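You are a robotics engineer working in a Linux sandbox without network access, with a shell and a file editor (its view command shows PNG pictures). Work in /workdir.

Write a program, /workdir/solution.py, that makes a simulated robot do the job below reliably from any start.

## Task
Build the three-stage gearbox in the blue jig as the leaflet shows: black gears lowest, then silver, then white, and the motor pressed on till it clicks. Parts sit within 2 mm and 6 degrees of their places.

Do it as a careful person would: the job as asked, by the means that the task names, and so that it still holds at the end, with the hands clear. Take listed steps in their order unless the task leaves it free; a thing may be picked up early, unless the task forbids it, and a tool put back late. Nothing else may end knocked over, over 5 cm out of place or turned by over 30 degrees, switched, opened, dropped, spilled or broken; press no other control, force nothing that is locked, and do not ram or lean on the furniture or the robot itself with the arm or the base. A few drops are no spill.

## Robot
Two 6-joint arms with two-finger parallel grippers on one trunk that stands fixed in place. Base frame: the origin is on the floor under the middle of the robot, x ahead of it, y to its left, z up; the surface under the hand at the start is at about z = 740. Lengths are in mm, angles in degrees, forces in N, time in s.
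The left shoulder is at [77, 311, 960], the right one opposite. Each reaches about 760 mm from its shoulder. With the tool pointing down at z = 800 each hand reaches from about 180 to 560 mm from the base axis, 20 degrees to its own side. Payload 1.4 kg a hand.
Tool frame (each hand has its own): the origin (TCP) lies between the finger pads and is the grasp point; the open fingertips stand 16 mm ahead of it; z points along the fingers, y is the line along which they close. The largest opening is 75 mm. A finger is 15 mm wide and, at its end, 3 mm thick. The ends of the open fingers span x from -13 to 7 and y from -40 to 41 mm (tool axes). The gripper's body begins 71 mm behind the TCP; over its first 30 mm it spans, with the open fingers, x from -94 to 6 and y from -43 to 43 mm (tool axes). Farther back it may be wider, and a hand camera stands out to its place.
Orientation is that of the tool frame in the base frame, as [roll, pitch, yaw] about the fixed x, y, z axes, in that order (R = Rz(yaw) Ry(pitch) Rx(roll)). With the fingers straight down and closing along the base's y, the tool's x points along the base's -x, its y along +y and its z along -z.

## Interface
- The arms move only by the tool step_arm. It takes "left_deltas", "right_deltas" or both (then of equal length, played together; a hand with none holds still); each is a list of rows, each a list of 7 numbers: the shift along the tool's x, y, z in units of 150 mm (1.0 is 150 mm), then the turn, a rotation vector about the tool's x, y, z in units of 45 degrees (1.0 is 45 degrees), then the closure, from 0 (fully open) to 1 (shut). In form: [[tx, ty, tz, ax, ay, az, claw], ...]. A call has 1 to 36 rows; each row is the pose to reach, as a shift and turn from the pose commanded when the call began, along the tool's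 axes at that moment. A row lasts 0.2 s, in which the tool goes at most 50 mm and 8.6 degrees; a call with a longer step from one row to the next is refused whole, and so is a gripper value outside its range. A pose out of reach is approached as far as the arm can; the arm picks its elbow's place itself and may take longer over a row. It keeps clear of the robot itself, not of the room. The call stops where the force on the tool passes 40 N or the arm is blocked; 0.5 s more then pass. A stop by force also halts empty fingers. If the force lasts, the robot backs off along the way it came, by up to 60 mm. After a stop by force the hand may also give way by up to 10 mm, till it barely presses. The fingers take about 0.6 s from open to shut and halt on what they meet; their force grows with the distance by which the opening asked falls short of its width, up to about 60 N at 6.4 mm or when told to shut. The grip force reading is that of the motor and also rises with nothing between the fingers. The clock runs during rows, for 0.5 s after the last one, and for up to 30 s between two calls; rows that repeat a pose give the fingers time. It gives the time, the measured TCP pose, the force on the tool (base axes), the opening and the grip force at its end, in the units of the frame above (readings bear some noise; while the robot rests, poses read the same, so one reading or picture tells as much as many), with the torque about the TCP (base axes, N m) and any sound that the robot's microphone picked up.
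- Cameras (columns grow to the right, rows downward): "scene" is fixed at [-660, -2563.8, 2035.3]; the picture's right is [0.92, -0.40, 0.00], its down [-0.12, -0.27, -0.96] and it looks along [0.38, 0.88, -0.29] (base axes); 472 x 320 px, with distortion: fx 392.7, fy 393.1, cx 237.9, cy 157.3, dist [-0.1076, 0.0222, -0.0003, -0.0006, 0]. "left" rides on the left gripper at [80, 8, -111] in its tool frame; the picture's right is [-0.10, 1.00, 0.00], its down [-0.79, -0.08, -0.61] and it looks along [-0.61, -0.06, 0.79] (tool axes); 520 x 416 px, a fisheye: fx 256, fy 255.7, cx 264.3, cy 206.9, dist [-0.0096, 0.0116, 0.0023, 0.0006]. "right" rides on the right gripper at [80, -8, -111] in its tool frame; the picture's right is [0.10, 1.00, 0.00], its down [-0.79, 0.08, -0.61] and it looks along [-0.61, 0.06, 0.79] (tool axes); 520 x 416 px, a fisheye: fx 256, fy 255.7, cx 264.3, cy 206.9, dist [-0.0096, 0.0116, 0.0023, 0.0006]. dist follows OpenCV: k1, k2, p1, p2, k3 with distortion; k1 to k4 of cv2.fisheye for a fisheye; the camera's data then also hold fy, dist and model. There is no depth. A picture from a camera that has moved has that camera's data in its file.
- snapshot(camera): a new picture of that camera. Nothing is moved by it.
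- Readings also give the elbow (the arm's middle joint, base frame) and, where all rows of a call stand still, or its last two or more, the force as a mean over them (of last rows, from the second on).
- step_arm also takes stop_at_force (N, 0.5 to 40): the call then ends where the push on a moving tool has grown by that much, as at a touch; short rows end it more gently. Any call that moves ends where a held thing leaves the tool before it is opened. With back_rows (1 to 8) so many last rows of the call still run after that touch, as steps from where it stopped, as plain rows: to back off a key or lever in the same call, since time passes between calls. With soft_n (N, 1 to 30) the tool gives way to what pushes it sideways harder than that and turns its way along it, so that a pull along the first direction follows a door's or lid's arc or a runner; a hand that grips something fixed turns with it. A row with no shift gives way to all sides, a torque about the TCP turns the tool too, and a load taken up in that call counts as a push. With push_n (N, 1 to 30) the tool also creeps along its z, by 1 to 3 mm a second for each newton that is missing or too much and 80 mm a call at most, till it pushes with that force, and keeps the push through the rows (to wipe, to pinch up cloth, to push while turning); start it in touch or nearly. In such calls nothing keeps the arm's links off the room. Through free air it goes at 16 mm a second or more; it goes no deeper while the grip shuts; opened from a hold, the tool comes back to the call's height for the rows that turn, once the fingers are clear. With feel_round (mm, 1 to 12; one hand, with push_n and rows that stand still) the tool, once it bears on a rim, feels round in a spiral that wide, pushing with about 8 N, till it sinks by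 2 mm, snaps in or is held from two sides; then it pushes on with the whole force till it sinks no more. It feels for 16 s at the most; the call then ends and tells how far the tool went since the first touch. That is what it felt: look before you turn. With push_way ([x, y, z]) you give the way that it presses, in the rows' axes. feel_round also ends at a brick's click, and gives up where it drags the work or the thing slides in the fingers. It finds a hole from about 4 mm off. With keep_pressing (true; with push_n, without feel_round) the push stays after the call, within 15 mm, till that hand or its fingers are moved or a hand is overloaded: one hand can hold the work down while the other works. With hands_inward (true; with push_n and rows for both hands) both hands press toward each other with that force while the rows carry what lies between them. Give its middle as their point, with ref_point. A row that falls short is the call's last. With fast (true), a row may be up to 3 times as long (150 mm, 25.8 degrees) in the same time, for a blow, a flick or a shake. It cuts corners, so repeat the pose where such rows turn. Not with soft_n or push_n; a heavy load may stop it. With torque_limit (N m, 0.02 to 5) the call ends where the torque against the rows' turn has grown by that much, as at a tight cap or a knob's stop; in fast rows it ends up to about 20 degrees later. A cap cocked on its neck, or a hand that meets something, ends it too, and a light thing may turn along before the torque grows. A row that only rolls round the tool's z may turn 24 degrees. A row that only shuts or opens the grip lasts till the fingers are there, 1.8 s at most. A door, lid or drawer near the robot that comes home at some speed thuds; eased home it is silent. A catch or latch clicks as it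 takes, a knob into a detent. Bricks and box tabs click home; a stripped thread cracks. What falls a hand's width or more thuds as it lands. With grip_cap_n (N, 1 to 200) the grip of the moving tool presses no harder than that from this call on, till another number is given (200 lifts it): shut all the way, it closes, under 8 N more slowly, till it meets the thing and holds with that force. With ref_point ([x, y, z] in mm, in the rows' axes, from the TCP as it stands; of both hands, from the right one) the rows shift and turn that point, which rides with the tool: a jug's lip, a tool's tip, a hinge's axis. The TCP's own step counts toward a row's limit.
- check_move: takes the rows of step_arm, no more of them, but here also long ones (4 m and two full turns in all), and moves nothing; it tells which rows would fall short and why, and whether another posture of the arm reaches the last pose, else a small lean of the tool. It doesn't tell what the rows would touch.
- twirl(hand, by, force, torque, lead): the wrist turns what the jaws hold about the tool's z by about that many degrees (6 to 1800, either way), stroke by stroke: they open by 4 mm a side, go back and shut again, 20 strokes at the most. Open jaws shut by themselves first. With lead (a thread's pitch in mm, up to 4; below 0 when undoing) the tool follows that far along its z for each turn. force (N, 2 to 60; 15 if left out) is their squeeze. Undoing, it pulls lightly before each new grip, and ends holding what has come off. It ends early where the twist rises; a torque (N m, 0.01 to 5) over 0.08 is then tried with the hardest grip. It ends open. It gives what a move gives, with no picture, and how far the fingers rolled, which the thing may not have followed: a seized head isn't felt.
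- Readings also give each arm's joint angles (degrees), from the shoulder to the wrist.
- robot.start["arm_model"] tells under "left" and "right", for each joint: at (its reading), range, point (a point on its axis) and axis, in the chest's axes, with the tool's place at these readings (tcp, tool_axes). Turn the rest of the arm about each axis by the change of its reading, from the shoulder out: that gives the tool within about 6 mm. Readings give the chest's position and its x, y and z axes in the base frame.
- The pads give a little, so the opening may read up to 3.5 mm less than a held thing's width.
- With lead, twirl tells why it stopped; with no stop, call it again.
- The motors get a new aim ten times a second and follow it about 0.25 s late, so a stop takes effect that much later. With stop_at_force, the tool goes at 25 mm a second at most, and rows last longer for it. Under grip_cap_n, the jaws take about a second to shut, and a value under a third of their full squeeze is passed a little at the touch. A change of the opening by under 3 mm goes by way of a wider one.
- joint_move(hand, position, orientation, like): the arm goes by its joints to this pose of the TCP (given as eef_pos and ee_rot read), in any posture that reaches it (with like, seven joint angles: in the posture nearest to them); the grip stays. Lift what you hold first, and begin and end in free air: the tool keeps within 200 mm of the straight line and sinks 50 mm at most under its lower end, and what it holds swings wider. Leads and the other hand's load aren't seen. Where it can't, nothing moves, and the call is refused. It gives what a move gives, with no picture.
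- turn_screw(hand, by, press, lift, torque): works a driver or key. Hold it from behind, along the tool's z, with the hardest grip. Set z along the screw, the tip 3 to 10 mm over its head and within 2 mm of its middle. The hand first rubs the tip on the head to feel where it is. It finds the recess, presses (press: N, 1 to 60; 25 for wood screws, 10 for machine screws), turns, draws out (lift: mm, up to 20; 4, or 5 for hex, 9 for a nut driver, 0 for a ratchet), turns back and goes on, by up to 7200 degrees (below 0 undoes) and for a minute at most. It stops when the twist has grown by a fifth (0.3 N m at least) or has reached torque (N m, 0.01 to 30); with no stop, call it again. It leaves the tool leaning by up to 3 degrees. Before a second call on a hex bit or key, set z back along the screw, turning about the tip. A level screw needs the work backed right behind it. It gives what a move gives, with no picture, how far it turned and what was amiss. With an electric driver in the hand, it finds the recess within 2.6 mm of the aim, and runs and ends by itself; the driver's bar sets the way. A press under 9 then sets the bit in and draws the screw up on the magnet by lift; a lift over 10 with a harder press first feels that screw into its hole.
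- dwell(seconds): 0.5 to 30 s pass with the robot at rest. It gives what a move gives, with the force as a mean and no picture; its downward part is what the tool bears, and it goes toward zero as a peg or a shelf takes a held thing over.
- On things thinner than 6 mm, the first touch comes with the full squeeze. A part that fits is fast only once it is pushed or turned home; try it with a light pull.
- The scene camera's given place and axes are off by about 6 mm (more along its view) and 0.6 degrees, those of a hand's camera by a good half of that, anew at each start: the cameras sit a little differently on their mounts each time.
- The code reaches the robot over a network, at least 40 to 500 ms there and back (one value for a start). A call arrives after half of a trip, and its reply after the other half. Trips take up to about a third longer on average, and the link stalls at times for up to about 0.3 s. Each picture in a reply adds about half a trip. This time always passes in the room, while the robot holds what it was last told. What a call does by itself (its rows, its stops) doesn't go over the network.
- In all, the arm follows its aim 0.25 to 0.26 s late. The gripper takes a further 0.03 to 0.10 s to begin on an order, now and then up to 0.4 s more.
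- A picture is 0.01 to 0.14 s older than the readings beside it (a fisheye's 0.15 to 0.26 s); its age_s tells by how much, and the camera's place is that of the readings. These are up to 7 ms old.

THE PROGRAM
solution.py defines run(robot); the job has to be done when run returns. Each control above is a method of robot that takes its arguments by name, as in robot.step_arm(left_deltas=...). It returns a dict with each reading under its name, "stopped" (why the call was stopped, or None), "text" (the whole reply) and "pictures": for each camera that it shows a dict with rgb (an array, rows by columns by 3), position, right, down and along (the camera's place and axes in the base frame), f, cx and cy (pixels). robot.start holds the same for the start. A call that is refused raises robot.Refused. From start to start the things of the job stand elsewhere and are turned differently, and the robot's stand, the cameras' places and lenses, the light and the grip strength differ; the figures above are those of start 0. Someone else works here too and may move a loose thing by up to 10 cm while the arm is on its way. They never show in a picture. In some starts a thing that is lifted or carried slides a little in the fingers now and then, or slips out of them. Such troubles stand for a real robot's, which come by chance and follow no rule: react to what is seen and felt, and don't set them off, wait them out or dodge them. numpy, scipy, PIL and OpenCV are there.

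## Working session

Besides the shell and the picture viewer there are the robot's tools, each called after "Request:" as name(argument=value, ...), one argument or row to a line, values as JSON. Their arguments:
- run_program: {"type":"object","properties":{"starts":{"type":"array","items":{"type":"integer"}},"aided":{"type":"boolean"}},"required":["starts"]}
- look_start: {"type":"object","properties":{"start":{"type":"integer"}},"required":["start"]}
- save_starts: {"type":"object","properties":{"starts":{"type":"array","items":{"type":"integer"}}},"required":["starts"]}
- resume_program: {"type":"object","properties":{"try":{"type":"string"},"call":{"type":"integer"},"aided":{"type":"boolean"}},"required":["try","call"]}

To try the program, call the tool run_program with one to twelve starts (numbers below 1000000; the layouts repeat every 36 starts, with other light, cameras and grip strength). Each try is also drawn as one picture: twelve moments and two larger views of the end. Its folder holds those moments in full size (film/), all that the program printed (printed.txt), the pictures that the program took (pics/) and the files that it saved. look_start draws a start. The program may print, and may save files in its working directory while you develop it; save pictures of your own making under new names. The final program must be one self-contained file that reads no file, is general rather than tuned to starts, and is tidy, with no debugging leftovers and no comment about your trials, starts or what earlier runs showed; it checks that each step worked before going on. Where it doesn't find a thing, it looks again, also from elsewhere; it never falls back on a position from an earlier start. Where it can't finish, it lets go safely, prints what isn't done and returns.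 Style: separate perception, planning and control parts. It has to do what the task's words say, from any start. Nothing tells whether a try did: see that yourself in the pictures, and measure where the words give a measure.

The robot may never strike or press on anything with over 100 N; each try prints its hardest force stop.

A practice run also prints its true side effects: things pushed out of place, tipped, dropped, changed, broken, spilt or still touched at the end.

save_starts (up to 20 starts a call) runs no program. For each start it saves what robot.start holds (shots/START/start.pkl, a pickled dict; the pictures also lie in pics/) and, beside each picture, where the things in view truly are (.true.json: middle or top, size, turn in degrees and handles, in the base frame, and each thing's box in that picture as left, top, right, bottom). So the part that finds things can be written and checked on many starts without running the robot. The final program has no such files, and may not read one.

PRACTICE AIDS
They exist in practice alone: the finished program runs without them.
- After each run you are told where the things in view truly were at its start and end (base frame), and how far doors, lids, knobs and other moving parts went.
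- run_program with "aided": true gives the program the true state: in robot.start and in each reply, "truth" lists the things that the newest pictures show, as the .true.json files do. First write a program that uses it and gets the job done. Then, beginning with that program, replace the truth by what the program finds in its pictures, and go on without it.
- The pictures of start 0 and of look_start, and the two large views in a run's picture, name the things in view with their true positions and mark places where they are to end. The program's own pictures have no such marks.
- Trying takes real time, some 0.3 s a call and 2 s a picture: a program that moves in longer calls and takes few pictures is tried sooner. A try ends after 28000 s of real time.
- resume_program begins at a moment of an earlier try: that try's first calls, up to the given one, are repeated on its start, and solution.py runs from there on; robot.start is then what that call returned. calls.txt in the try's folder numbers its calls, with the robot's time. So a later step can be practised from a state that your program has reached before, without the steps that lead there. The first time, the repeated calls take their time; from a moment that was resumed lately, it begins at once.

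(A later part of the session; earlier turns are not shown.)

View /workdir/view/a.png

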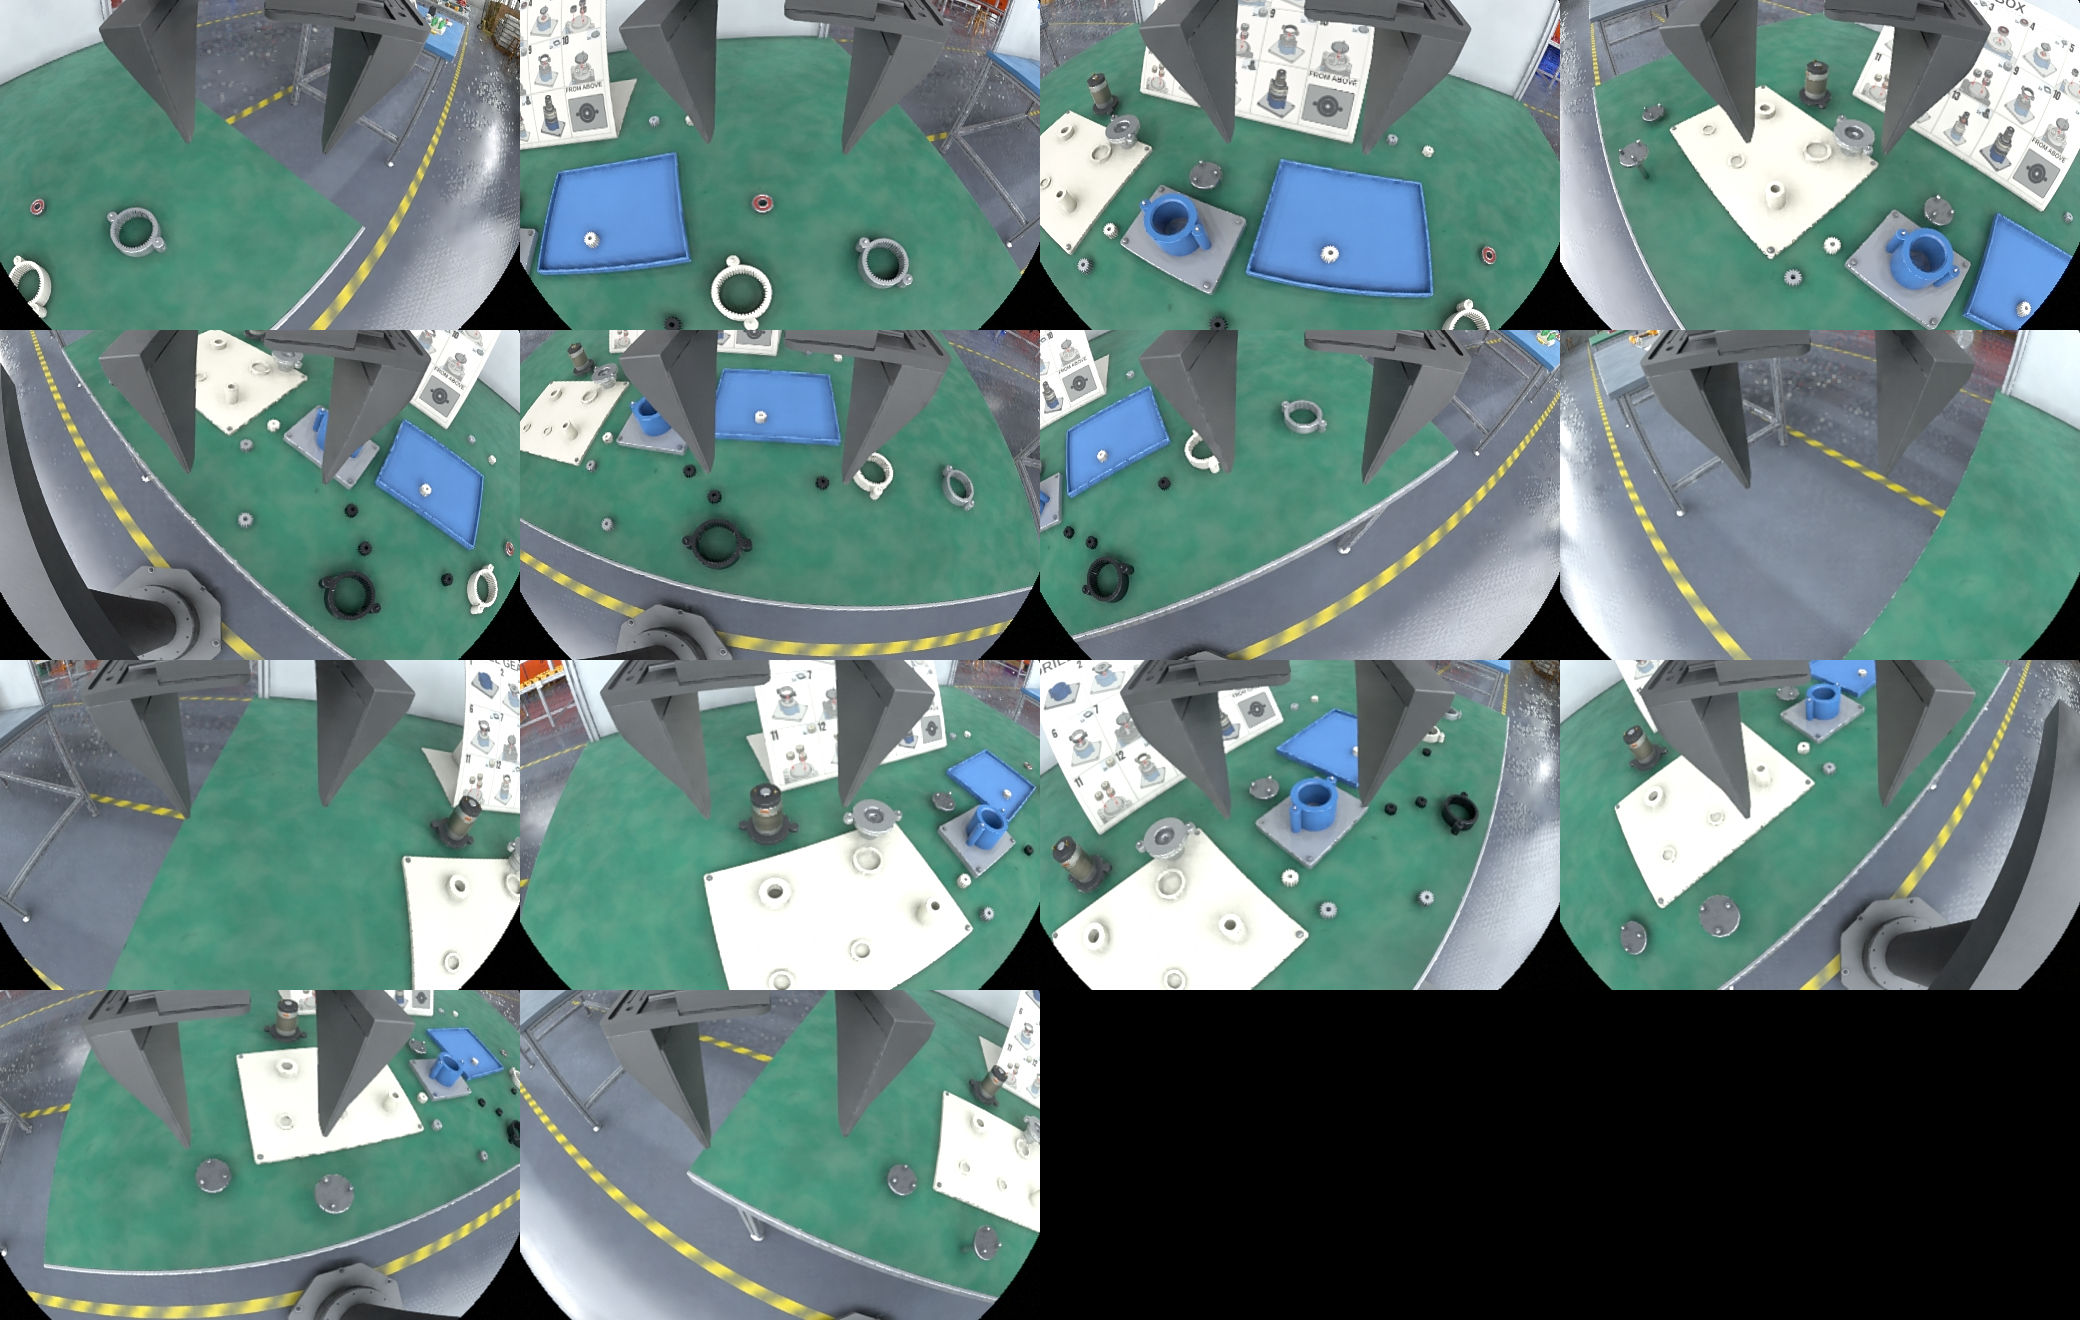

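Request:
run_program(
  starts=[2,3,4,7,8,10,14,16,17,18,20,22],
  aided=true,
)

```text
start 2: the program ran to its end; ended at 112 s after 58 calls; force stops 0; side effects: none; picture: runs/012_start2/film.png
truly, at the start (base frame, mm): gear cover middle [482.0, 138.0, 765.0], turned -62.0 degrees; ball bearing middle [478.0, -451.0, 744.0], turned -31.0 degrees; output spindle middle [576.0, -126.0, 770.0], turned -139.0 degrees; black planet gear middle [568.0, -55.0, 745.0], turned -127.0 degrees; black planet gear middle [662.0, -532.0, 745.0], turned -28.0 degrees; black planet gear middle [661.0, -305.0, 745.0], turned -30.0 degrees; black ring gear middle [307.0, -173.0, 752.0], turned 10.0 degrees; planet carrier middle [324.0, -3.0, 752.0], turned -31.0 degrees; silver planet gear middle [655.0, -482.0, 745.0], turned -86.0 degrees; silver planet gear middle [516.0, -593.0, 745.0], turned -112.0 degrees; silver planet gear middle [524.0, -549.0, 745.0], turned 11.0 degrees; silver ring gear middle [388.0, -479.0, 750.0], turned -47.0 degrees; planet carrier middle [308.0, 111.0, 752.0], turned -50.0 degrees; white planet gear middle [319.0, -349.0, 745.0], turned -159.0 degrees; white planet gear middle [390.0, -23.0, 745.0], turned -154.0 degrees; white planet gear middle [423.0, -194.0, 745.0], turned 32.0 degrees
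truly, at the end (base frame, mm): gear cover middle [482.0, 138.0, 765.0], turned -62.0 degrees; ball bearing middle [478.0, -451.0, 744.0], turned -31.0 degrees; output spindle middle [576.0, -126.0, 770.0], turned -139.0 degrees; black planet gear middle [568.0, -55.0, 745.0], turned -127.0 degrees; black planet gear middle [662.0, -532.0, 745.0], turned -28.0 degrees; black planet gear middle [661.0, -305.0, 745.0], turned -30.0 degrees; black ring gear middle [307.0, -173.0, 752.0], turned 10.0 degrees; planet carrier middle [324.0, -3.0, 752.0], turned -31.0 degrees; silver planet gear middle [655.0, -482.0, 745.0], turned -86.0 degrees; silver planet gear middle [516.0, -593.0, 745.0], turned -112.0 degrees; silver planet gear middle [524.0, -549.0, 745.0], turned 11.0 degrees; silver ring gear middle [388.0, -479.0, 750.0], turned -47.0 degrees; white planet gear middle [319.0, -349.0, 745.0], turned -159.0 degrees; white planet gear middle [390.0, -23.0, 745.0], turned -154.0 degrees; white ring gear middle [333.0, -89.0, 750.0], turned -174.0 degrees
jig [475. -93. 775.] 2
lag [[-0.27, -1.42, -0.99, -0.71, -0.58, -0.6], [0.28, 1.21, 0.73, 0.5, 0.59, 0.58]]
calls 58 pics 24 real 143 cpu 1

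start 3: the program ran to its end; ended at 108 s after 58 calls; force stops 0; side effects: none; picture: runs/012_start3/film.png
truly, at the start (base frame, mm): gear cover middle [511.0, 215.0, 765.0], turned -72.0 degrees; ball bearing middle [538.0, -448.0, 744.0], turned -117.0 degrees; output spindle middle [539.0, 109.0, 770.0], turned 105.0 degrees; black planet gear middle [477.0, -90.0, 745.0], turned 11.0 degrees; black planet gear middle [518.0, -185.0, 749.0], turned -43.0 degrees; black planet gear middle [618.0, -9.0, 745.0], turned -67.0 degrees; black ring gear middle [400.0, 19.0, 752.0], turned -135.0 degrees; planet carrier middle [554.0, 351.0, 758.0], turned -137.0 degrees; silver planet gear middle [673.0, -421.0, 745.0], turned -73.0 degrees; silver planet gear middle [464.0, -253.0, 745.0], turned -166.0 degrees; silver planet gear middle [630.0, -91.0, 745.0], turned 142.0 degrees; silver ring gear middle [418.0, -477.0, 750.0], turned -107.0 degrees; planet carrier middle [373.0, 333.0, 752.0], turned 40.0 degrees; white planet gear middle [406.0, -195.0, 745.0], turned -12.0 degrees; white planet gear middle [667.0, -371.0, 745.0], turned -162.0 degrees; white planet gear middle [552.0, -401.0, 745.0], turned 47.0 degrees
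truly, at the end (base frame, mm): gear cover middle [511.0, 215.0, 765.0], turned -72.0 degrees; ball bearing middle [538.0, -448.0, 744.0], turned -117.0 degrees; output spindle middle [539.0, 109.0, 770.0], turned 105.0 degrees; black planet gear middle [477.0, -90.0, 745.0], turned 11.0 degrees; black planet gear middle [518.0, -185.0, 749.0], turned -43.0 degrees; black planet gear middle [618.0, -9.0, 745.0], turned -67.0 degrees; black ring gear middle [400.0, 19.0, 752.0], turned -135.0 degrees; planet carrier middle [554.0, 351.0, 758.0], turned -137.0 degrees; silver planet gear middle [673.0, -421.0, 745.0], turned -73.0 degrees; silver planet gear middle [464.0, -253.0, 745.0], turned -166.0 degrees; silver planet gear middle [630.0, -91.0, 745.0], turned 142.0 degrees; silver ring gear middle [418.0, -477.0, 750.0], turned -107.0 degrees; white planet gear middle [406.0, -195.0, 745.0], turned -12.0 degrees; white planet gear middle [667.0, -371.0, 745.0], turned -162.0 degrees; white planet gear middle [552.0, -401.0, 745.0], turned 47.0 degrees; white ring gear middle [374.0, -270.0, 750.0], turned -111.0 degrees
jig [523.  -3. 775.] 7
lag [[-0.33, -1.41, -1.0, -0.66, -0.6, -0.59], [0.37, 1.19, 0.67, 0.62, 0.52, 0.61]]
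calls 58 pics 24 real 141 cpu 1

start 4: the program ran to its end; ended at 107 s after 58 calls; force stops 0; side effects: none; picture: runs/012_start4/film.png
truly, at the start (base frame, mm): gear cover middle [270.0, 187.0, 759.0], turned 53.0 degrees; ball bearing middle [691.0, -268.0, 744.0], turned -140.0 degrees; output spindle middle [533.0, 30.0, 770.0], turned -135.0 degrees; black planet gear middle [552.0, 250.0, 745.0], turned 40.0 degrees; black planet gear middle [483.0, 142.0, 745.0], turned 112.0 degrees; black planet gear middle [522.0, -85.0, 749.0], turned -1.0 degrees; black ring gear middle [254.0, 35.0, 752.0], turned -118.0 degrees; planet carrier middle [401.0, 363.0, 758.0], turned -173.0 degrees; silver planet gear middle [330.0, -74.0, 745.0], turned 129.0 degrees; silver planet gear middle [254.0, -300.0, 745.0], turned 118.0 degrees; silver planet gear middle [510.0, -127.0, 749.0], turned -144.0 degrees; silver ring gear middle [348.0, -344.0, 750.0], turned 157.0 degrees; planet carrier middle [508.0, 342.0, 758.0], turned 11.0 degrees; white planet gear middle [631.0, -321.0, 745.0], turned -1.0 degrees; white planet gear middle [323.0, -214.0, 745.0], turned -180.0 degrees; white planet gear middle [349.0, -28.0, 745.0], turned 35.0 degrees
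truly, at the end (base frame, mm): gear cover middle [270.0, 187.0, 759.0], turned 53.0 degrees; ball bearing middle [691.0, -268.0, 744.0], turned -140.0 degrees; output spindle middle [533.0, 30.0, 770.0], turned -135.0 degrees; black planet gear middle [552.0, 250.0, 745.0], turned 40.0 degrees; black planet gear middle [483.0, 142.0, 745.0], turned 112.0 degrees; black planet gear middle [522.0, -85.0, 749.0], turned -1.0 degrees; black ring gear middle [254.0, 35.0, 752.0], turned -118.0 degrees; planet carrier middle [401.0, 363.0, 758.0], turned -173.0 degrees; silver planet gear middle [330.0, -74.0, 745.0], turned 129.0 degrees; silver planet gear middle [254.0, -300.0, 745.0], turned 118.0 degrees; silver planet gear middle [510.0, -127.0, 749.0], turned -144.0 degrees; silver ring gear middle [348.0, -344.0, 750.0], turned 157.0 degrees; planet carrier middle [508.0, 342.0, 758.0], turned 11.0 degrees; white planet gear middle [631.0, -321.0, 745.0], turned -1.0 degrees; white planet gear middle [323.0, -214.0, 745.0], turned -180.0 degrees; white planet gear middle [349.0, -28.0, 745.0], turned 35.0 degrees
jig [439.  47. 775.] 3
lag [[-0.41, -1.38, -0.96, -0.58, -0.55, -0.53], [0.44, 1.28, 0.64, 0.56, 0.55, 0.62]]
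calls 58 pics 24 real 138 cpu 1

start 7: the program ran to its end; ended at 102 s after 58 calls; force stops 0; side effects: none; picture: runs/012_start7/film.png
truly, at the start (base frame, mm): gear cover middle [561.0, 211.0, 765.0], turned 64.0 degrees; ball bearing middle [623.0, -101.0, 744.0], turned 49.0 degrees; output spindle middle [693.0, 361.0, 770.0], turned -23.0 degrees; black planet gear middle [505.0, 50.0, 745.0], turned -111.0 degrees; black planet gear middle [496.0, -414.0, 745.0], turned -140.0 degrees; black planet gear middle [571.0, -329.0, 749.0], turned -105.0 degrees; black ring gear middle [401.0, -202.0, 752.0], turned 85.0 degrees; planet carrier middle [456.0, 416.0, 752.0], turned 13.0 degrees; silver planet gear middle [453.0, -433.0, 745.0], turned 61.0 degrees; silver planet gear middle [605.0, -408.0, 745.0], turned 121.0 degrees; silver planet gear middle [613.0, -58.0, 745.0], turned 23.0 degrees; silver ring gear middle [650.0, -501.0, 750.0], turned -151.0 degrees; planet carrier middle [373.0, 202.0, 752.0], turned 39.0 degrees; white planet gear middle [662.0, -20.0, 745.0], turned -86.0 degrees; white planet gear middle [385.0, -16.0, 745.0], turned 139.0 degrees; white planet gear middle [663.0, -408.0, 745.0], turned -53.0 degrees
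truly, at the end (base frame, mm): gear cover middle [561.0, 211.0, 765.0], turned 64.0 degrees; ball bearing middle [623.0, -101.0, 744.0], turned 49.0 degrees; output spindle middle [693.0, 361.0, 770.0], turned -23.0 degrees; black planet gear middle [505.0, 50.0, 745.0], turned -111.0 degrees; black planet gear middle [496.0, -414.0, 745.0], turned -140.0 degrees; black planet gear middle [571.0, -329.0, 749.0], turned -105.0 degrees; black ring gear middle [401.0, -202.0, 752.0], turned 85.0 degrees; planet carrier middle [456.0, 416.0, 752.0], turned 13.0 degrees; silver planet gear middle [453.0, -433.0, 745.0], turned 61.0 degrees; silver planet gear middle [605.0, -408.0, 745.0], turned 121.0 degrees; silver planet gear middle [613.0, -58.0, 745.0], turned 23.0 degrees; silver ring gear middle [650.0, -501.0, 750.0], turned -151.0 degrees; planet carrier middle [373.0, 202.0, 752.0], turned 39.0 degrees; white planet gear middle [385.0, -16.0, 745.0], turned 139.0 degrees; white planet gear middle [663.0, -408.0, 745.0], turned -53.0 degrees; white ring gear middle [453.0, -552.0, 750.0], turned 47.0 degrees
jig [518. -41. 775.] 4
lag [[-0.22, -1.52, -0.85, -0.91, -0.55, -0.63], [0.27, 1.19, 0.85, 0.58, 0.55, 0.64]]
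calls 58 pics 24 real 141 cpu 1

start 8: the program ran to its end; ended at 59 s after 32 calls; force stops 0; side effects: none; picture: runs/012_start8/film.png
truly, at the start (base frame, mm): gear cover middle [309.0, 144.0, 759.0], turned 88.0 degrees; ball bearing middle [360.0, -498.0, 744.0], turned 48.0 degrees; output spindle middle [319.0, 242.0, 770.0], turned 175.0 degrees; black planet gear middle [384.0, -159.0, 745.0], turned -131.0 degrees; black planet gear middle [371.0, -71.0, 745.0], turned -135.0 degrees; black planet gear middle [529.0, -236.0, 749.0], turned -40.0 degrees; black ring gear middle [691.0, -467.0, 752.0], turned 60.0 degrees; planet carrier middle [458.0, 105.0, 758.0], turned 55.0 degrees; silver planet gear middle [502.0, -590.0, 745.0], turned 31.0 degrees; silver planet gear middle [563.0, -64.0, 745.0], turned -85.0 degrees; silver planet gear middle [330.0, -91.0, 745.0], turned 51.0 degrees; silver ring gear middle [348.0, -247.0, 750.0], turned -156.0 degrees; planet carrier middle [355.0, 18.0, 752.0], turned 167.0 degrees; white planet gear middle [566.0, -168.0, 745.0], turned -130.0 degrees; white planet gear middle [615.0, -52.0, 745.0], turned -150.0 degrees; white planet gear middle [424.0, -184.0, 745.0], turned -88.0 degrees
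truly, at the end (base frame, mm): gear cover middle [309.0, 144.0, 759.0], turned 88.0 degrees; ball bearing middle [360.0, -498.0, 744.0], turned 48.0 degrees; output spindle middle [319.0, 242.0, 770.0], turned 175.0 degrees; black planet gear middle [529.0, -236.0, 749.0], turned -40.0 degrees; black ring gear middle [691.0, -467.0, 752.0], turned 60.0 degrees; planet carrier middle [458.0, 105.0, 758.0], turned 55.0 degrees; silver planet gear middle [502.0, -590.0, 745.0], turned 31.0 degrees; silver ring gear middle [348.0, -247.0, 750.0], turned -156.0 degrees; white planet gear middle [615.0, -52.0, 745.0], turned -150.0 degrees; white ring gear middle [301.0, -371.0, 750.0], turned 1.0 degrees; geared motor middle [694.0, 295.0, 778.0], turned 18.0 degrees
  return _methods._mean(a, axis=axis, dtype=dtype,
  ret = ret.dtype.type(ret / rcount)
jig nan 0
Traceback (most recent call last):
  File "solution.py", line 659, in run
    try: _run(r)
         ~~~~^^^
  File "solution.py", line 632, in run
    a.move(a.chain.solve(hand_pose(a, heading(J - a.chain.base), 400, 950, 10)))
    ~~~~~~^^^^^^^^^^^^^^^^^^^^^^^^^^^^^^^^^^^^^^^^^^^^^^^^^^^^^^^^^^^^^^^^^^^^^^
  File "solution.py", line 597, in move
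    count = max(2, int(np.ceil(marks[-1] / speed + ramp - 1)))
                   ~~~^^^^^^^^^^^^^^^^^^^^^^^^^^^^^^^^^^^^^^^
ValueError: cannot convert float NaN to integer

calls 32 pics 14 real 82 cpu 1

start 10: the program ran to its end; ended at 121 s after 58 calls; force stops 0; side effects: none; picture: runs/012_start10/film.png
truly, at the start (base frame, mm): gear cover middle [285.0, 369.0, 759.0], turned 41.0 degrees; ball bearing middle [298.0, -358.0, 744.0], turned -80.0 degrees; output spindle middle [400.0, 263.0, 776.0], turned 25.0 degrees; black planet gear middle [264.0, 0.0, 745.0], turned -24.0 degrees; black planet gear middle [285.0, -146.0, 745.0], turned -149.0 degrees; black planet gear middle [538.0, -24.0, 745.0], turned -175.0 degrees; black ring gear middle [275.0, -210.0, 752.0], turned 13.0 degrees; planet carrier middle [315.0, 240.0, 753.0], turned -155.0 degrees; silver planet gear middle [493.0, -300.0, 749.0], turned 14.0 degrees; silver planet gear middle [381.0, -148.0, 745.0], turned -152.0 degrees; silver planet gear middle [358.0, 164.0, 751.0], turned 7.0 degrees; silver ring gear middle [410.0, -415.0, 750.0], turned 117.0 degrees; planet carrier middle [288.0, 112.0, 752.0], turned 126.0 degrees; white planet gear middle [378.0, -314.0, 745.0], turned -155.0 degrees; white planet gear middle [520.0, 19.0, 745.0], turned 134.0 degrees; white planet gear middle [443.0, -100.0, 745.0], turned -41.0 degrees
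truly, at the end (base frame, mm): gear cover middle [285.0, 369.0, 759.0], turned 41.0 degrees; ball bearing middle [298.0, -358.0, 744.0], turned -80.0 degrees; output spindle middle [400.0, 263.0, 776.0], turned 25.0 degrees; black planet gear middle [264.0, 0.0, 745.0], turned -24.0 degrees; black planet gear middle [285.0, -146.0, 745.0], turned -149.0 degrees; black planet gear middle [538.0, -24.0, 745.0], turned -175.0 degrees; black ring gear middle [275.0, -210.0, 752.0], turned 13.0 degrees; planet carrier middle [315.0, 240.0, 753.0], turned -155.0 degrees; silver planet gear middle [493.0, -300.0, 749.0], turned 14.0 degrees; silver planet gear middle [358.0, 164.0, 751.0], turned 7.0 degrees; silver ring gear middle [410.0, -415.0, 750.0], turned 117.0 degrees; planet carrier middle [288.0, 112.0, 752.0], turned 126.0 degrees; white planet gear middle [378.0, -314.0, 745.0], turned -155.0 degrees; white planet gear middle [443.0, -100.0, 745.0], turned -41.0 degrees; white ring gear middle [297.0, -475.0, 750.0], turned 0.0 degrees; geared motor middle [510.0, 127.0, 784.0], turned 13.0 degrees
jig [429. -10. 775.] 6
lag [[-0.33, -1.41, -0.88, -0.6, -0.6, -0.55], [0.29, 1.25, 0.7, 0.5, 0.62, 0.56]]
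calls 58 pics 24 real 153 cpu 1

start 14: the program ran to its end; ended at 109 s after 56 calls; force stops 0; side effects: none; picture: runs/012_start14/film.png
truly, at the start (base frame, mm): gear cover middle [391.0, -92.0, 759.0], turned 180.0 degrees; ball bearing middle [455.0, -546.0, 744.0], turned -111.0 degrees; output spindle middle [310.0, 154.0, 770.0], turned -158.0 degrees; black planet gear middle [592.0, -184.0, 745.0], turned -171.0 degrees; black planet gear middle [648.0, -420.0, 745.0], turned 30.0 degrees; black planet gear middle [529.0, -591.0, 745.0], turned -5.0 degrees; black ring gear middle [337.0, 5.0, 752.0], turned 80.0 degrees; planet carrier middle [292.0, -149.0, 752.0], turned -147.0 degrees; silver planet gear middle [624.0, -198.0, 745.0], turned -98.0 degrees; silver planet gear middle [557.0, -70.0, 745.0], turned 16.0 degrees; silver planet gear middle [681.0, -596.0, 745.0], turned 117.0 degrees; silver ring gear middle [312.0, -521.0, 750.0], turned -88.0 degrees; planet carrier middle [476.0, -38.0, 752.0], turned -70.0 degrees; white planet gear middle [435.0, -246.0, 745.0], turned -21.0 degrees; white planet gear middle [541.0, -235.0, 745.0], turned 7.0 degrees; white planet gear middle [389.0, -326.0, 749.0], turned 1.0 degrees
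truly, at the end (base frame, mm): gear cover middle [391.0, -92.0, 759.0], turned 180.0 degrees; ball bearing middle [455.0, -546.0, 744.0], turned -111.0 degrees; output spindle middle [310.0, 154.0, 770.0], turned -158.0 degrees; black planet gear middle [592.0, -184.0, 745.0], turned -171.0 degrees; black planet gear middle [648.0, -420.0, 745.0], turned 30.0 degrees; black planet gear middle [529.0, -591.0, 745.0], turned -5.0 degrees; black ring gear middle [337.0, 5.0, 752.0], turned 80.0 degrees; planet carrier middle [292.0, -149.0, 752.0], turned -147.0 degrees; silver planet gear middle [624.0, -198.0, 745.0], turned -98.0 degrees; silver planet gear middle [557.0, -70.0, 745.0], turned 16.0 degrees; silver planet gear middle [681.0, -596.0, 745.0], turned 117.0 degrees; silver ring gear middle [312.0, -521.0, 750.0], turned -88.0 degrees; planet carrier middle [476.0, -38.0, 752.0], turned -70.0 degrees; white planet gear middle [435.0, -246.0, 745.0], turned -21.0 degrees; white planet gear middle [541.0, -235.0, 745.0], turned 7.0 degrees; white planet gear middle [389.0, -326.0, 749.0], turned 1.0 degrees
jig [ 472. -157.  775.] 1
lag [[-0.45, -1.29, -0.9, -0.85, -0.55, -0.54], [0.3, 1.17, 0.72, 0.65, 0.5, 0.52]]
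calls 56 pics 23 real 138 cpu 1

start 16: the program ran to its end; ended at 106 s after 58 calls; force stops 0; side effects: none; picture: runs/012_start16/film.png
truly, at the start (base frame, mm): gear cover middle [581.0, 450.0, 763.0], turned -46.0 degrees; ball bearing middle [428.0, -310.0, 744.0], turned -33.0 degrees; output spindle middle [299.0, 122.0, 770.0], turned 166.0 degrees; black planet gear middle [377.0, 18.0, 745.0], turned 121.0 degrees; black planet gear middle [534.0, -294.0, 745.0], turned 179.0 degrees; black planet gear middle [375.0, -160.0, 745.0], turned 45.0 degrees; black ring gear middle [603.0, 108.0, 752.0], turned 83.0 degrees; planet carrier middle [298.0, -29.0, 752.0], turned -138.0 degrees; silver planet gear middle [362.0, -213.0, 745.0], turned -30.0 degrees; silver planet gear middle [391.0, -73.0, 745.0], turned -66.0 degrees; silver planet gear middle [397.0, -123.0, 745.0], turned -120.0 degrees; silver ring gear middle [346.0, -462.0, 750.0], turned 19.0 degrees; planet carrier middle [487.0, 380.0, 758.0], turned -167.0 degrees; white planet gear middle [409.0, -259.0, 745.0], turned -111.0 degrees; white planet gear middle [500.0, 140.0, 745.0], turned 115.0 degrees; white planet gear middle [317.0, -89.0, 745.0], turned -21.0 degrees
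truly, at the end (base frame, mm): gear cover middle [581.0, 450.0, 763.0], turned -46.0 degrees; ball bearing middle [428.0, -310.0, 744.0], turned -33.0 degrees; output spindle middle [299.0, 122.0, 770.0], turned 166.0 degrees; black planet gear middle [377.0, 18.0, 745.0], turned 121.0 degrees; black planet gear middle [534.0, -294.0, 745.0], turned 179.0 degrees; black planet gear middle [375.0, -160.0, 745.0], turned 45.0 degrees; black ring gear middle [603.0, 108.0, 752.0], turned 83.0 degrees; planet carrier middle [298.0, -29.0, 752.0], turned -138.0 degrees; silver planet gear middle [362.0, -213.0, 745.0], turned -30.0 degrees; silver planet gear middle [391.0, -73.0, 745.0], turned -66.0 degrees; silver planet gear middle [397.0, -123.0, 745.0], turned -120.0 degrees; silver ring gear middle [346.0, -462.0, 750.0], turned 19.0 degrees; planet carrier middle [487.0, 380.0, 758.0], turned -167.0 degrees; white planet gear middle [409.0, -259.0, 745.0], turned -111.0 degrees; white planet gear middle [500.0, 140.0, 745.0], turned 115.0 degrees; white planet gear middle [317.0, -89.0, 745.0], turned -21.0 degrees
jig [471.  39. 775.] 5
lag [[-0.29, -1.55, -1.04, -0.76, -0.59, -0.62], [0.27, 1.31, 0.86, 0.49, 0.57, 0.62]]
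calls 58 pics 24 real 139 cpu 1

start 17: the program ran to its end; ended at 107 s after 58 calls; force stops 0; side effects: none; picture: runs/012_start17/film.png
truly, at the start (base frame, mm): gear cover middle [605.0, 273.0, 762.0], turned 108.0 degrees; ball bearing middle [292.0, -322.0, 744.0], turned -118.0 degrees; output spindle middle [669.0, 320.0, 770.0], turned -165.0 degrees; black planet gear middle [556.0, -372.0, 745.0], turned -155.0 degrees; black planet gear middle [291.0, -45.0, 745.0], turned -139.0 degrees; black planet gear middle [690.0, -266.0, 745.0], turned -83.0 degrees; black ring gear middle [338.0, 37.0, 752.0], turned 149.0 degrees; planet carrier middle [465.0, 427.0, 758.0], turned -34.0 degrees; silver planet gear middle [347.0, 137.0, 745.0], turned 126.0 degrees; silver planet gear middle [488.0, -80.0, 749.0], turned 84.0 degrees; silver planet gear middle [475.0, -380.0, 745.0], turned -32.0 degrees; silver ring gear middle [369.0, -163.0, 750.0], turned -68.0 degrees; planet carrier middle [363.0, 433.0, 752.0], turned 7.0 degrees; white planet gear middle [418.0, 23.0, 745.0], turned 142.0 degrees; white planet gear middle [600.0, -29.0, 745.0], turned 100.0 degrees; white planet gear middle [552.0, -135.0, 749.0], turned -136.0 degrees
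truly, at the end (base frame, mm): gear cover middle [605.0, 273.0, 762.0], turned 108.0 degrees; ball bearing middle [292.0, -322.0, 744.0], turned -118.0 degrees; output spindle middle [669.0, 320.0, 770.0], turned -165.0 degrees; black planet gear middle [556.0, -372.0, 745.0], turned -155.0 degrees; black planet gear middle [291.0, -45.0, 745.0], turned -139.0 degrees; black planet gear middle [690.0, -266.0, 745.0], turned -83.0 degrees; black ring gear middle [338.0, 37.0, 752.0], turned 149.0 degrees; planet carrier middle [465.0, 427.0, 758.0], turned -34.0 degrees; silver planet gear middle [347.0, 137.0, 745.0], turned 126.0 degrees; silver planet gear middle [488.0, -80.0, 749.0], turned 84.0 degrees; silver planet gear middle [475.0, -380.0, 745.0], turned -32.0 degrees; silver ring gear middle [369.0, -163.0, 750.0], turned -68.0 degrees; planet carrier middle [363.0, 433.0, 752.0], turned 7.0 degrees; white planet gear middle [418.0, 23.0, 745.0], turned 142.0 degrees; white planet gear middle [600.0, -29.0, 745.0], turned 100.0 degrees; white planet gear middle [552.0, -135.0, 749.0], turned -136.0 degrees
jig [464.  47. 775.] 3
lag [[-0.37, -1.42, -0.72, -0.57, -0.54, -0.64], [0.34, 1.05, 0.59, 0.53, 0.52, 0.7]]
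calls 58 pics 24 real 143 cpu 1

start 18: the program ran to its end; ended at 109 s after 56 calls; force stops 0; side effects: none; picture: runs/012_start18/film.png
truly, at the start (base frame, mm): gear cover middle [631.0, -118.0, 759.0], turned -132.0 degrees; ball bearing middle [524.0, -521.0, 744.0], turned 6.0 degrees; output spindle middle [733.0, 158.0, 770.0], turned 177.0 degrees; black planet gear middle [732.0, -419.0, 745.0], turned -106.0 degrees; black planet gear middle [360.0, -185.0, 745.0], turned 167.0 degrees; black planet gear middle [437.0, -447.0, 745.0], turned -85.0 degrees; black ring gear middle [416.0, -20.0, 752.0], turned -67.0 degrees; planet carrier middle [593.0, -8.0, 752.0], turned -56.0 degrees; silver planet gear middle [373.0, -241.0, 745.0], turned 5.0 degrees; silver planet gear middle [488.0, -449.0, 745.0], turned -178.0 degrees; silver planet gear middle [556.0, -188.0, 745.0], turned -27.0 degrees; silver ring gear middle [631.0, -554.0, 750.0], turned 172.0 degrees; planet carrier middle [461.0, 134.0, 758.0], turned 0.0 degrees; white planet gear middle [418.0, -594.0, 745.0], turned 42.0 degrees; white planet gear middle [474.0, -354.0, 745.0], turned 60.0 degrees; white planet gear middle [436.0, -199.0, 745.0], turned -104.0 degrees
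truly, at the end (base frame, mm): gear cover middle [631.0, -118.0, 759.0], turned -132.0 degrees; ball bearing middle [524.0, -521.0, 744.0], turned 6.0 degrees; output spindle middle [733.0, 158.0, 770.0], turned 177.0 degrees; black planet gear middle [732.0, -419.0, 745.0], turned -106.0 degrees; black planet gear middle [360.0, -185.0, 745.0], turned 167.0 degrees; black planet gear middle [437.0, -447.0, 745.0], turned -85.0 degrees; black ring gear middle [416.0, -20.0, 752.0], turned -67.0 degrees; planet carrier middle [593.0, -8.0, 752.0], turned -56.0 degrees; silver planet gear middle [373.0, -241.0, 745.0], turned 5.0 degrees; silver planet gear middle [488.0, -449.0, 745.0], turned -178.0 degrees; silver planet gear middle [556.0, -188.0, 745.0], turned -27.0 degrees; silver ring gear middle [631.0, -554.0, 750.0], turned 172.0 degrees; planet carrier middle [461.0, 134.0, 758.0], turned 0.0 degrees; white planet gear middle [418.0, -594.0, 745.0], turned 42.0 degrees; white planet gear middle [474.0, -354.0, 745.0], turned 60.0 degrees; white planet gear middle [436.0, -199.0, 745.0], turned -104.0 degrees
jig [540. -97. 775.] 4
lag [[-0.4, -1.39, -0.93, -0.8, -0.52, -0.57], [0.32, 1.2, 0.89, 0.63, 0.51, 0.53]]
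calls 56 pics 23 real 133 cpu 1

start 20: the program ran to its end; ended at 105 s after 58 calls; force stops 0; side effects: none; picture: runs/012_start20/film.png
truly, at the start (base frame, mm): gear cover middle [530.0, 69.0, 759.0], turned -1.0 degrees; ball bearing middle [545.0, -448.0, 744.0], turned 129.0 degrees; output spindle middle [551.0, 171.0, 770.0], turned -16.0 degrees; black planet gear middle [633.0, -143.0, 745.0], turned 148.0 degrees; black planet gear middle [376.0, -259.0, 745.0], turned 1.0 degrees; black planet gear middle [646.0, -251.0, 745.0], turned -132.0 degrees; black ring gear middle [337.0, -82.0, 752.0], turned -83.0 degrees; planet carrier middle [360.0, 15.0, 752.0], turned -91.0 degrees; silver planet gear middle [447.0, -39.0, 745.0], turned 11.0 degrees; silver planet gear middle [431.0, -326.0, 745.0], turned -14.0 degrees; silver planet gear middle [575.0, -218.0, 745.0], turned -35.0 degrees; silver ring gear middle [236.0, -86.0, 750.0], turned -67.0 degrees; planet carrier middle [301.0, 458.0, 752.0], turned -165.0 degrees; white planet gear middle [253.0, -241.0, 745.0], turned 99.0 degrees; white planet gear middle [309.0, -7.0, 745.0], turned -164.0 degrees; white planet gear middle [418.0, -403.0, 745.0], turned 162.0 degrees
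truly, at the end (base frame, mm): gear cover middle [530.0, 69.0, 759.0], turned -1.0 degrees; ball bearing middle [545.0, -448.0, 744.0], turned 129.0 degrees; output spindle middle [551.0, 171.0, 770.0], turned -16.0 degrees; black planet gear middle [633.0, -143.0, 745.0], turned 148.0 degrees; black planet gear middle [376.0, -259.0, 745.0], turned 1.0 degrees; black planet gear middle [646.0, -251.0, 745.0], turned -132.0 degrees; black ring gear middle [337.0, -82.0, 752.0], turned -83.0 degrees; planet carrier middle [360.0, 15.0, 752.0], turned -91.0 degrees; silver planet gear middle [447.0, -39.0, 745.0], turned 11.0 degrees; silver planet gear middle [431.0, -326.0, 745.0], turned -14.0 degrees; silver planet gear middle [575.0, -218.0, 745.0], turned -35.0 degrees; silver ring gear middle [236.0, -86.0, 750.0], turned -67.0 degrees; planet carrier middle [301.0, 458.0, 752.0], turned -165.0 degrees; white planet gear middle [253.0, -241.0, 745.0], turned 99.0 degrees; white planet gear middle [309.0, -7.0, 745.0], turned -164.0 degrees; white planet gear middle [418.0, -403.0, 745.0], turned 162.0 degrees
jig [434.  47. 775.] 5
lag [[-0.49, -1.53, -1.17, -0.81, -0.64, -0.57], [0.33, 1.39, 0.87, 0.66, 0.58, 0.57]]
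calls 58 pics 24 real 138 cpu 1

start 22: the program ran to its end; ended at 107 s after 58 calls; force stops 0; side effects: none; picture: runs/012_start22/film.png
truly, at the start (base frame, mm): gear cover middle [336.0, 60.0, 759.0], turned -67.0 degrees; ball bearing middle [559.0, -366.0, 744.0], turned -118.0 degrees; output spindle middle [484.0, 271.0, 776.0], turned -154.0 degrees; black planet gear middle [495.0, 152.0, 745.0], turned 73.0 degrees; black planet gear middle [419.0, -25.0, 745.0], turned -59.0 degrees; black planet gear middle [501.0, -325.0, 745.0], turned -141.0 degrees; black ring gear middle [385.0, -99.0, 752.0], turned -88.0 degrees; planet carrier middle [598.0, 51.0, 752.0], turned -156.0 degrees; silver planet gear middle [384.0, -22.0, 745.0], turned 82.0 degrees; silver planet gear middle [354.0, -207.0, 745.0], turned 35.0 degrees; silver planet gear middle [311.0, -228.0, 745.0], turned 175.0 degrees; silver ring gear middle [386.0, -348.0, 750.0], turned 56.0 degrees; planet carrier middle [365.0, 325.0, 753.0], turned -67.0 degrees; white planet gear middle [545.0, -17.0, 745.0], turned 149.0 degrees; white planet gear middle [413.0, -221.0, 745.0], turned -19.0 degrees; white planet gear middle [613.0, -306.0, 745.0], turned 87.0 degrees
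truly, at the end (base frame, mm): gear cover middle [336.0, 60.0, 759.0], turned -67.0 degrees; ball bearing middle [559.0, -366.0, 744.0], turned -118.0 degrees; output spindle middle [484.0, 271.0, 776.0], turned -154.0 degrees; black planet gear middle [495.0, 152.0, 745.0], turned 73.0 degrees; black planet gear middle [419.0, -25.0, 745.0], turned -59.0 degrees; black planet gear middle [501.0, -325.0, 745.0], turned -141.0 degrees; black ring gear middle [385.0, -99.0, 752.0], turned -88.0 degrees; planet carrier middle [598.0, 51.0, 752.0], turned -156.0 degrees; silver planet gear middle [384.0, -22.0, 745.0], turned 82.0 degrees; silver planet gear middle [354.0, -207.0, 745.0], turned 35.0 degrees; silver planet gear middle [311.0, -228.0, 745.0], turned 175.0 degrees; silver ring gear middle [386.0, -348.0, 750.0], turned 56.0 degrees; planet carrier middle [365.0, 325.0, 753.0], turned -67.0 degrees; white planet gear middle [545.0, -17.0, 745.0], turned 149.0 degrees; white planet gear middle [413.0, -221.0, 745.0], turned -19.0 degrees; white planet gear middle [613.0, -306.0, 745.0], turned 87.0 degrees
jig [472.  65. 775.] 5
lag [[-0.45, -1.41, -0.79, -0.87, -0.52, -0.62], [0.37, 1.2, 0.83, 0.76, 0.54, 0.57]]
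calls 58 pics 24 real 149 cpu 1
```

```bash
cd /workdir; cat runs/012_start*/printed.txt | grep -v lag | paste - -
```

```text
jig [429. -10. 775.] 6	calls 58 pics 24 real 153 cpu 1
jig [ 472. -157.  775.] 1	calls 56 pics 23 real 138 cpu 1
jig [471.  39. 775.] 5	calls 58 pics 24 real 139 cpu 1
jig [464.  47. 775.] 3	calls 58 pics 24 real 143 cpu 1
jig [540. -97. 775.] 4	calls 56 pics 23 real 133 cpu 1
jig [475. -93. 775.] 2	calls 58 pics 24 real 143 cpu 1
jig [434.  47. 775.] 5	calls 58 pics 24 real 138 cpu 1
jig [472.  65. 775.] 5	calls 58 pics 24 real 149 cpu 1
jig [523.  -3. 775.] 7	calls 58 pics 24 real 141 cpu 1
jig [439.  47. 775.] 3	calls 58 pics 24 real 138 cpu 1
jig [518. -41. 775.] 4	calls 58 pics 24 real 141 cpu 1
numpy/_core/fromnumeric.py:3860: RuntimeWarning: Mean of empty slice.	  return _methods._mean(a, axis=axis, dtype=dtype,
numpy/_core/_methods.py:144: RuntimeWarning: invalid value encountered in scalar divide	  ret = ret.dtype.type(ret / rcount)
jig nan 0	Traceback (most recent call last):
  File "solution.py", line 659, in run	    try: _run(r)
         ~~~~^^^	  File "solution.py", line 632, in run
    a.move(a.chain.solve(hand_pose(a, heading(J - a.chain.base), 400, 950, 10)))	    ~~~~~~^^^^^^^^^^^^^^^^^^^^^^^^^^^^^^^^^^^^^^^^^^^^^^^^^^^^^^^^^^^^^^^^^^^^^^
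  File "solution.py", line 597, in move	    count = max(2, int(np.ceil(marks[-1] / speed + ramp - 1)))
                   ~~~^^^^^^^^^^^^^^^^^^^^^^^^^^^^^^^^^^^^^^^	ValueError: cannot convert float NaN to integer
	calls 32 pics 14 real 82 cpu 1
```

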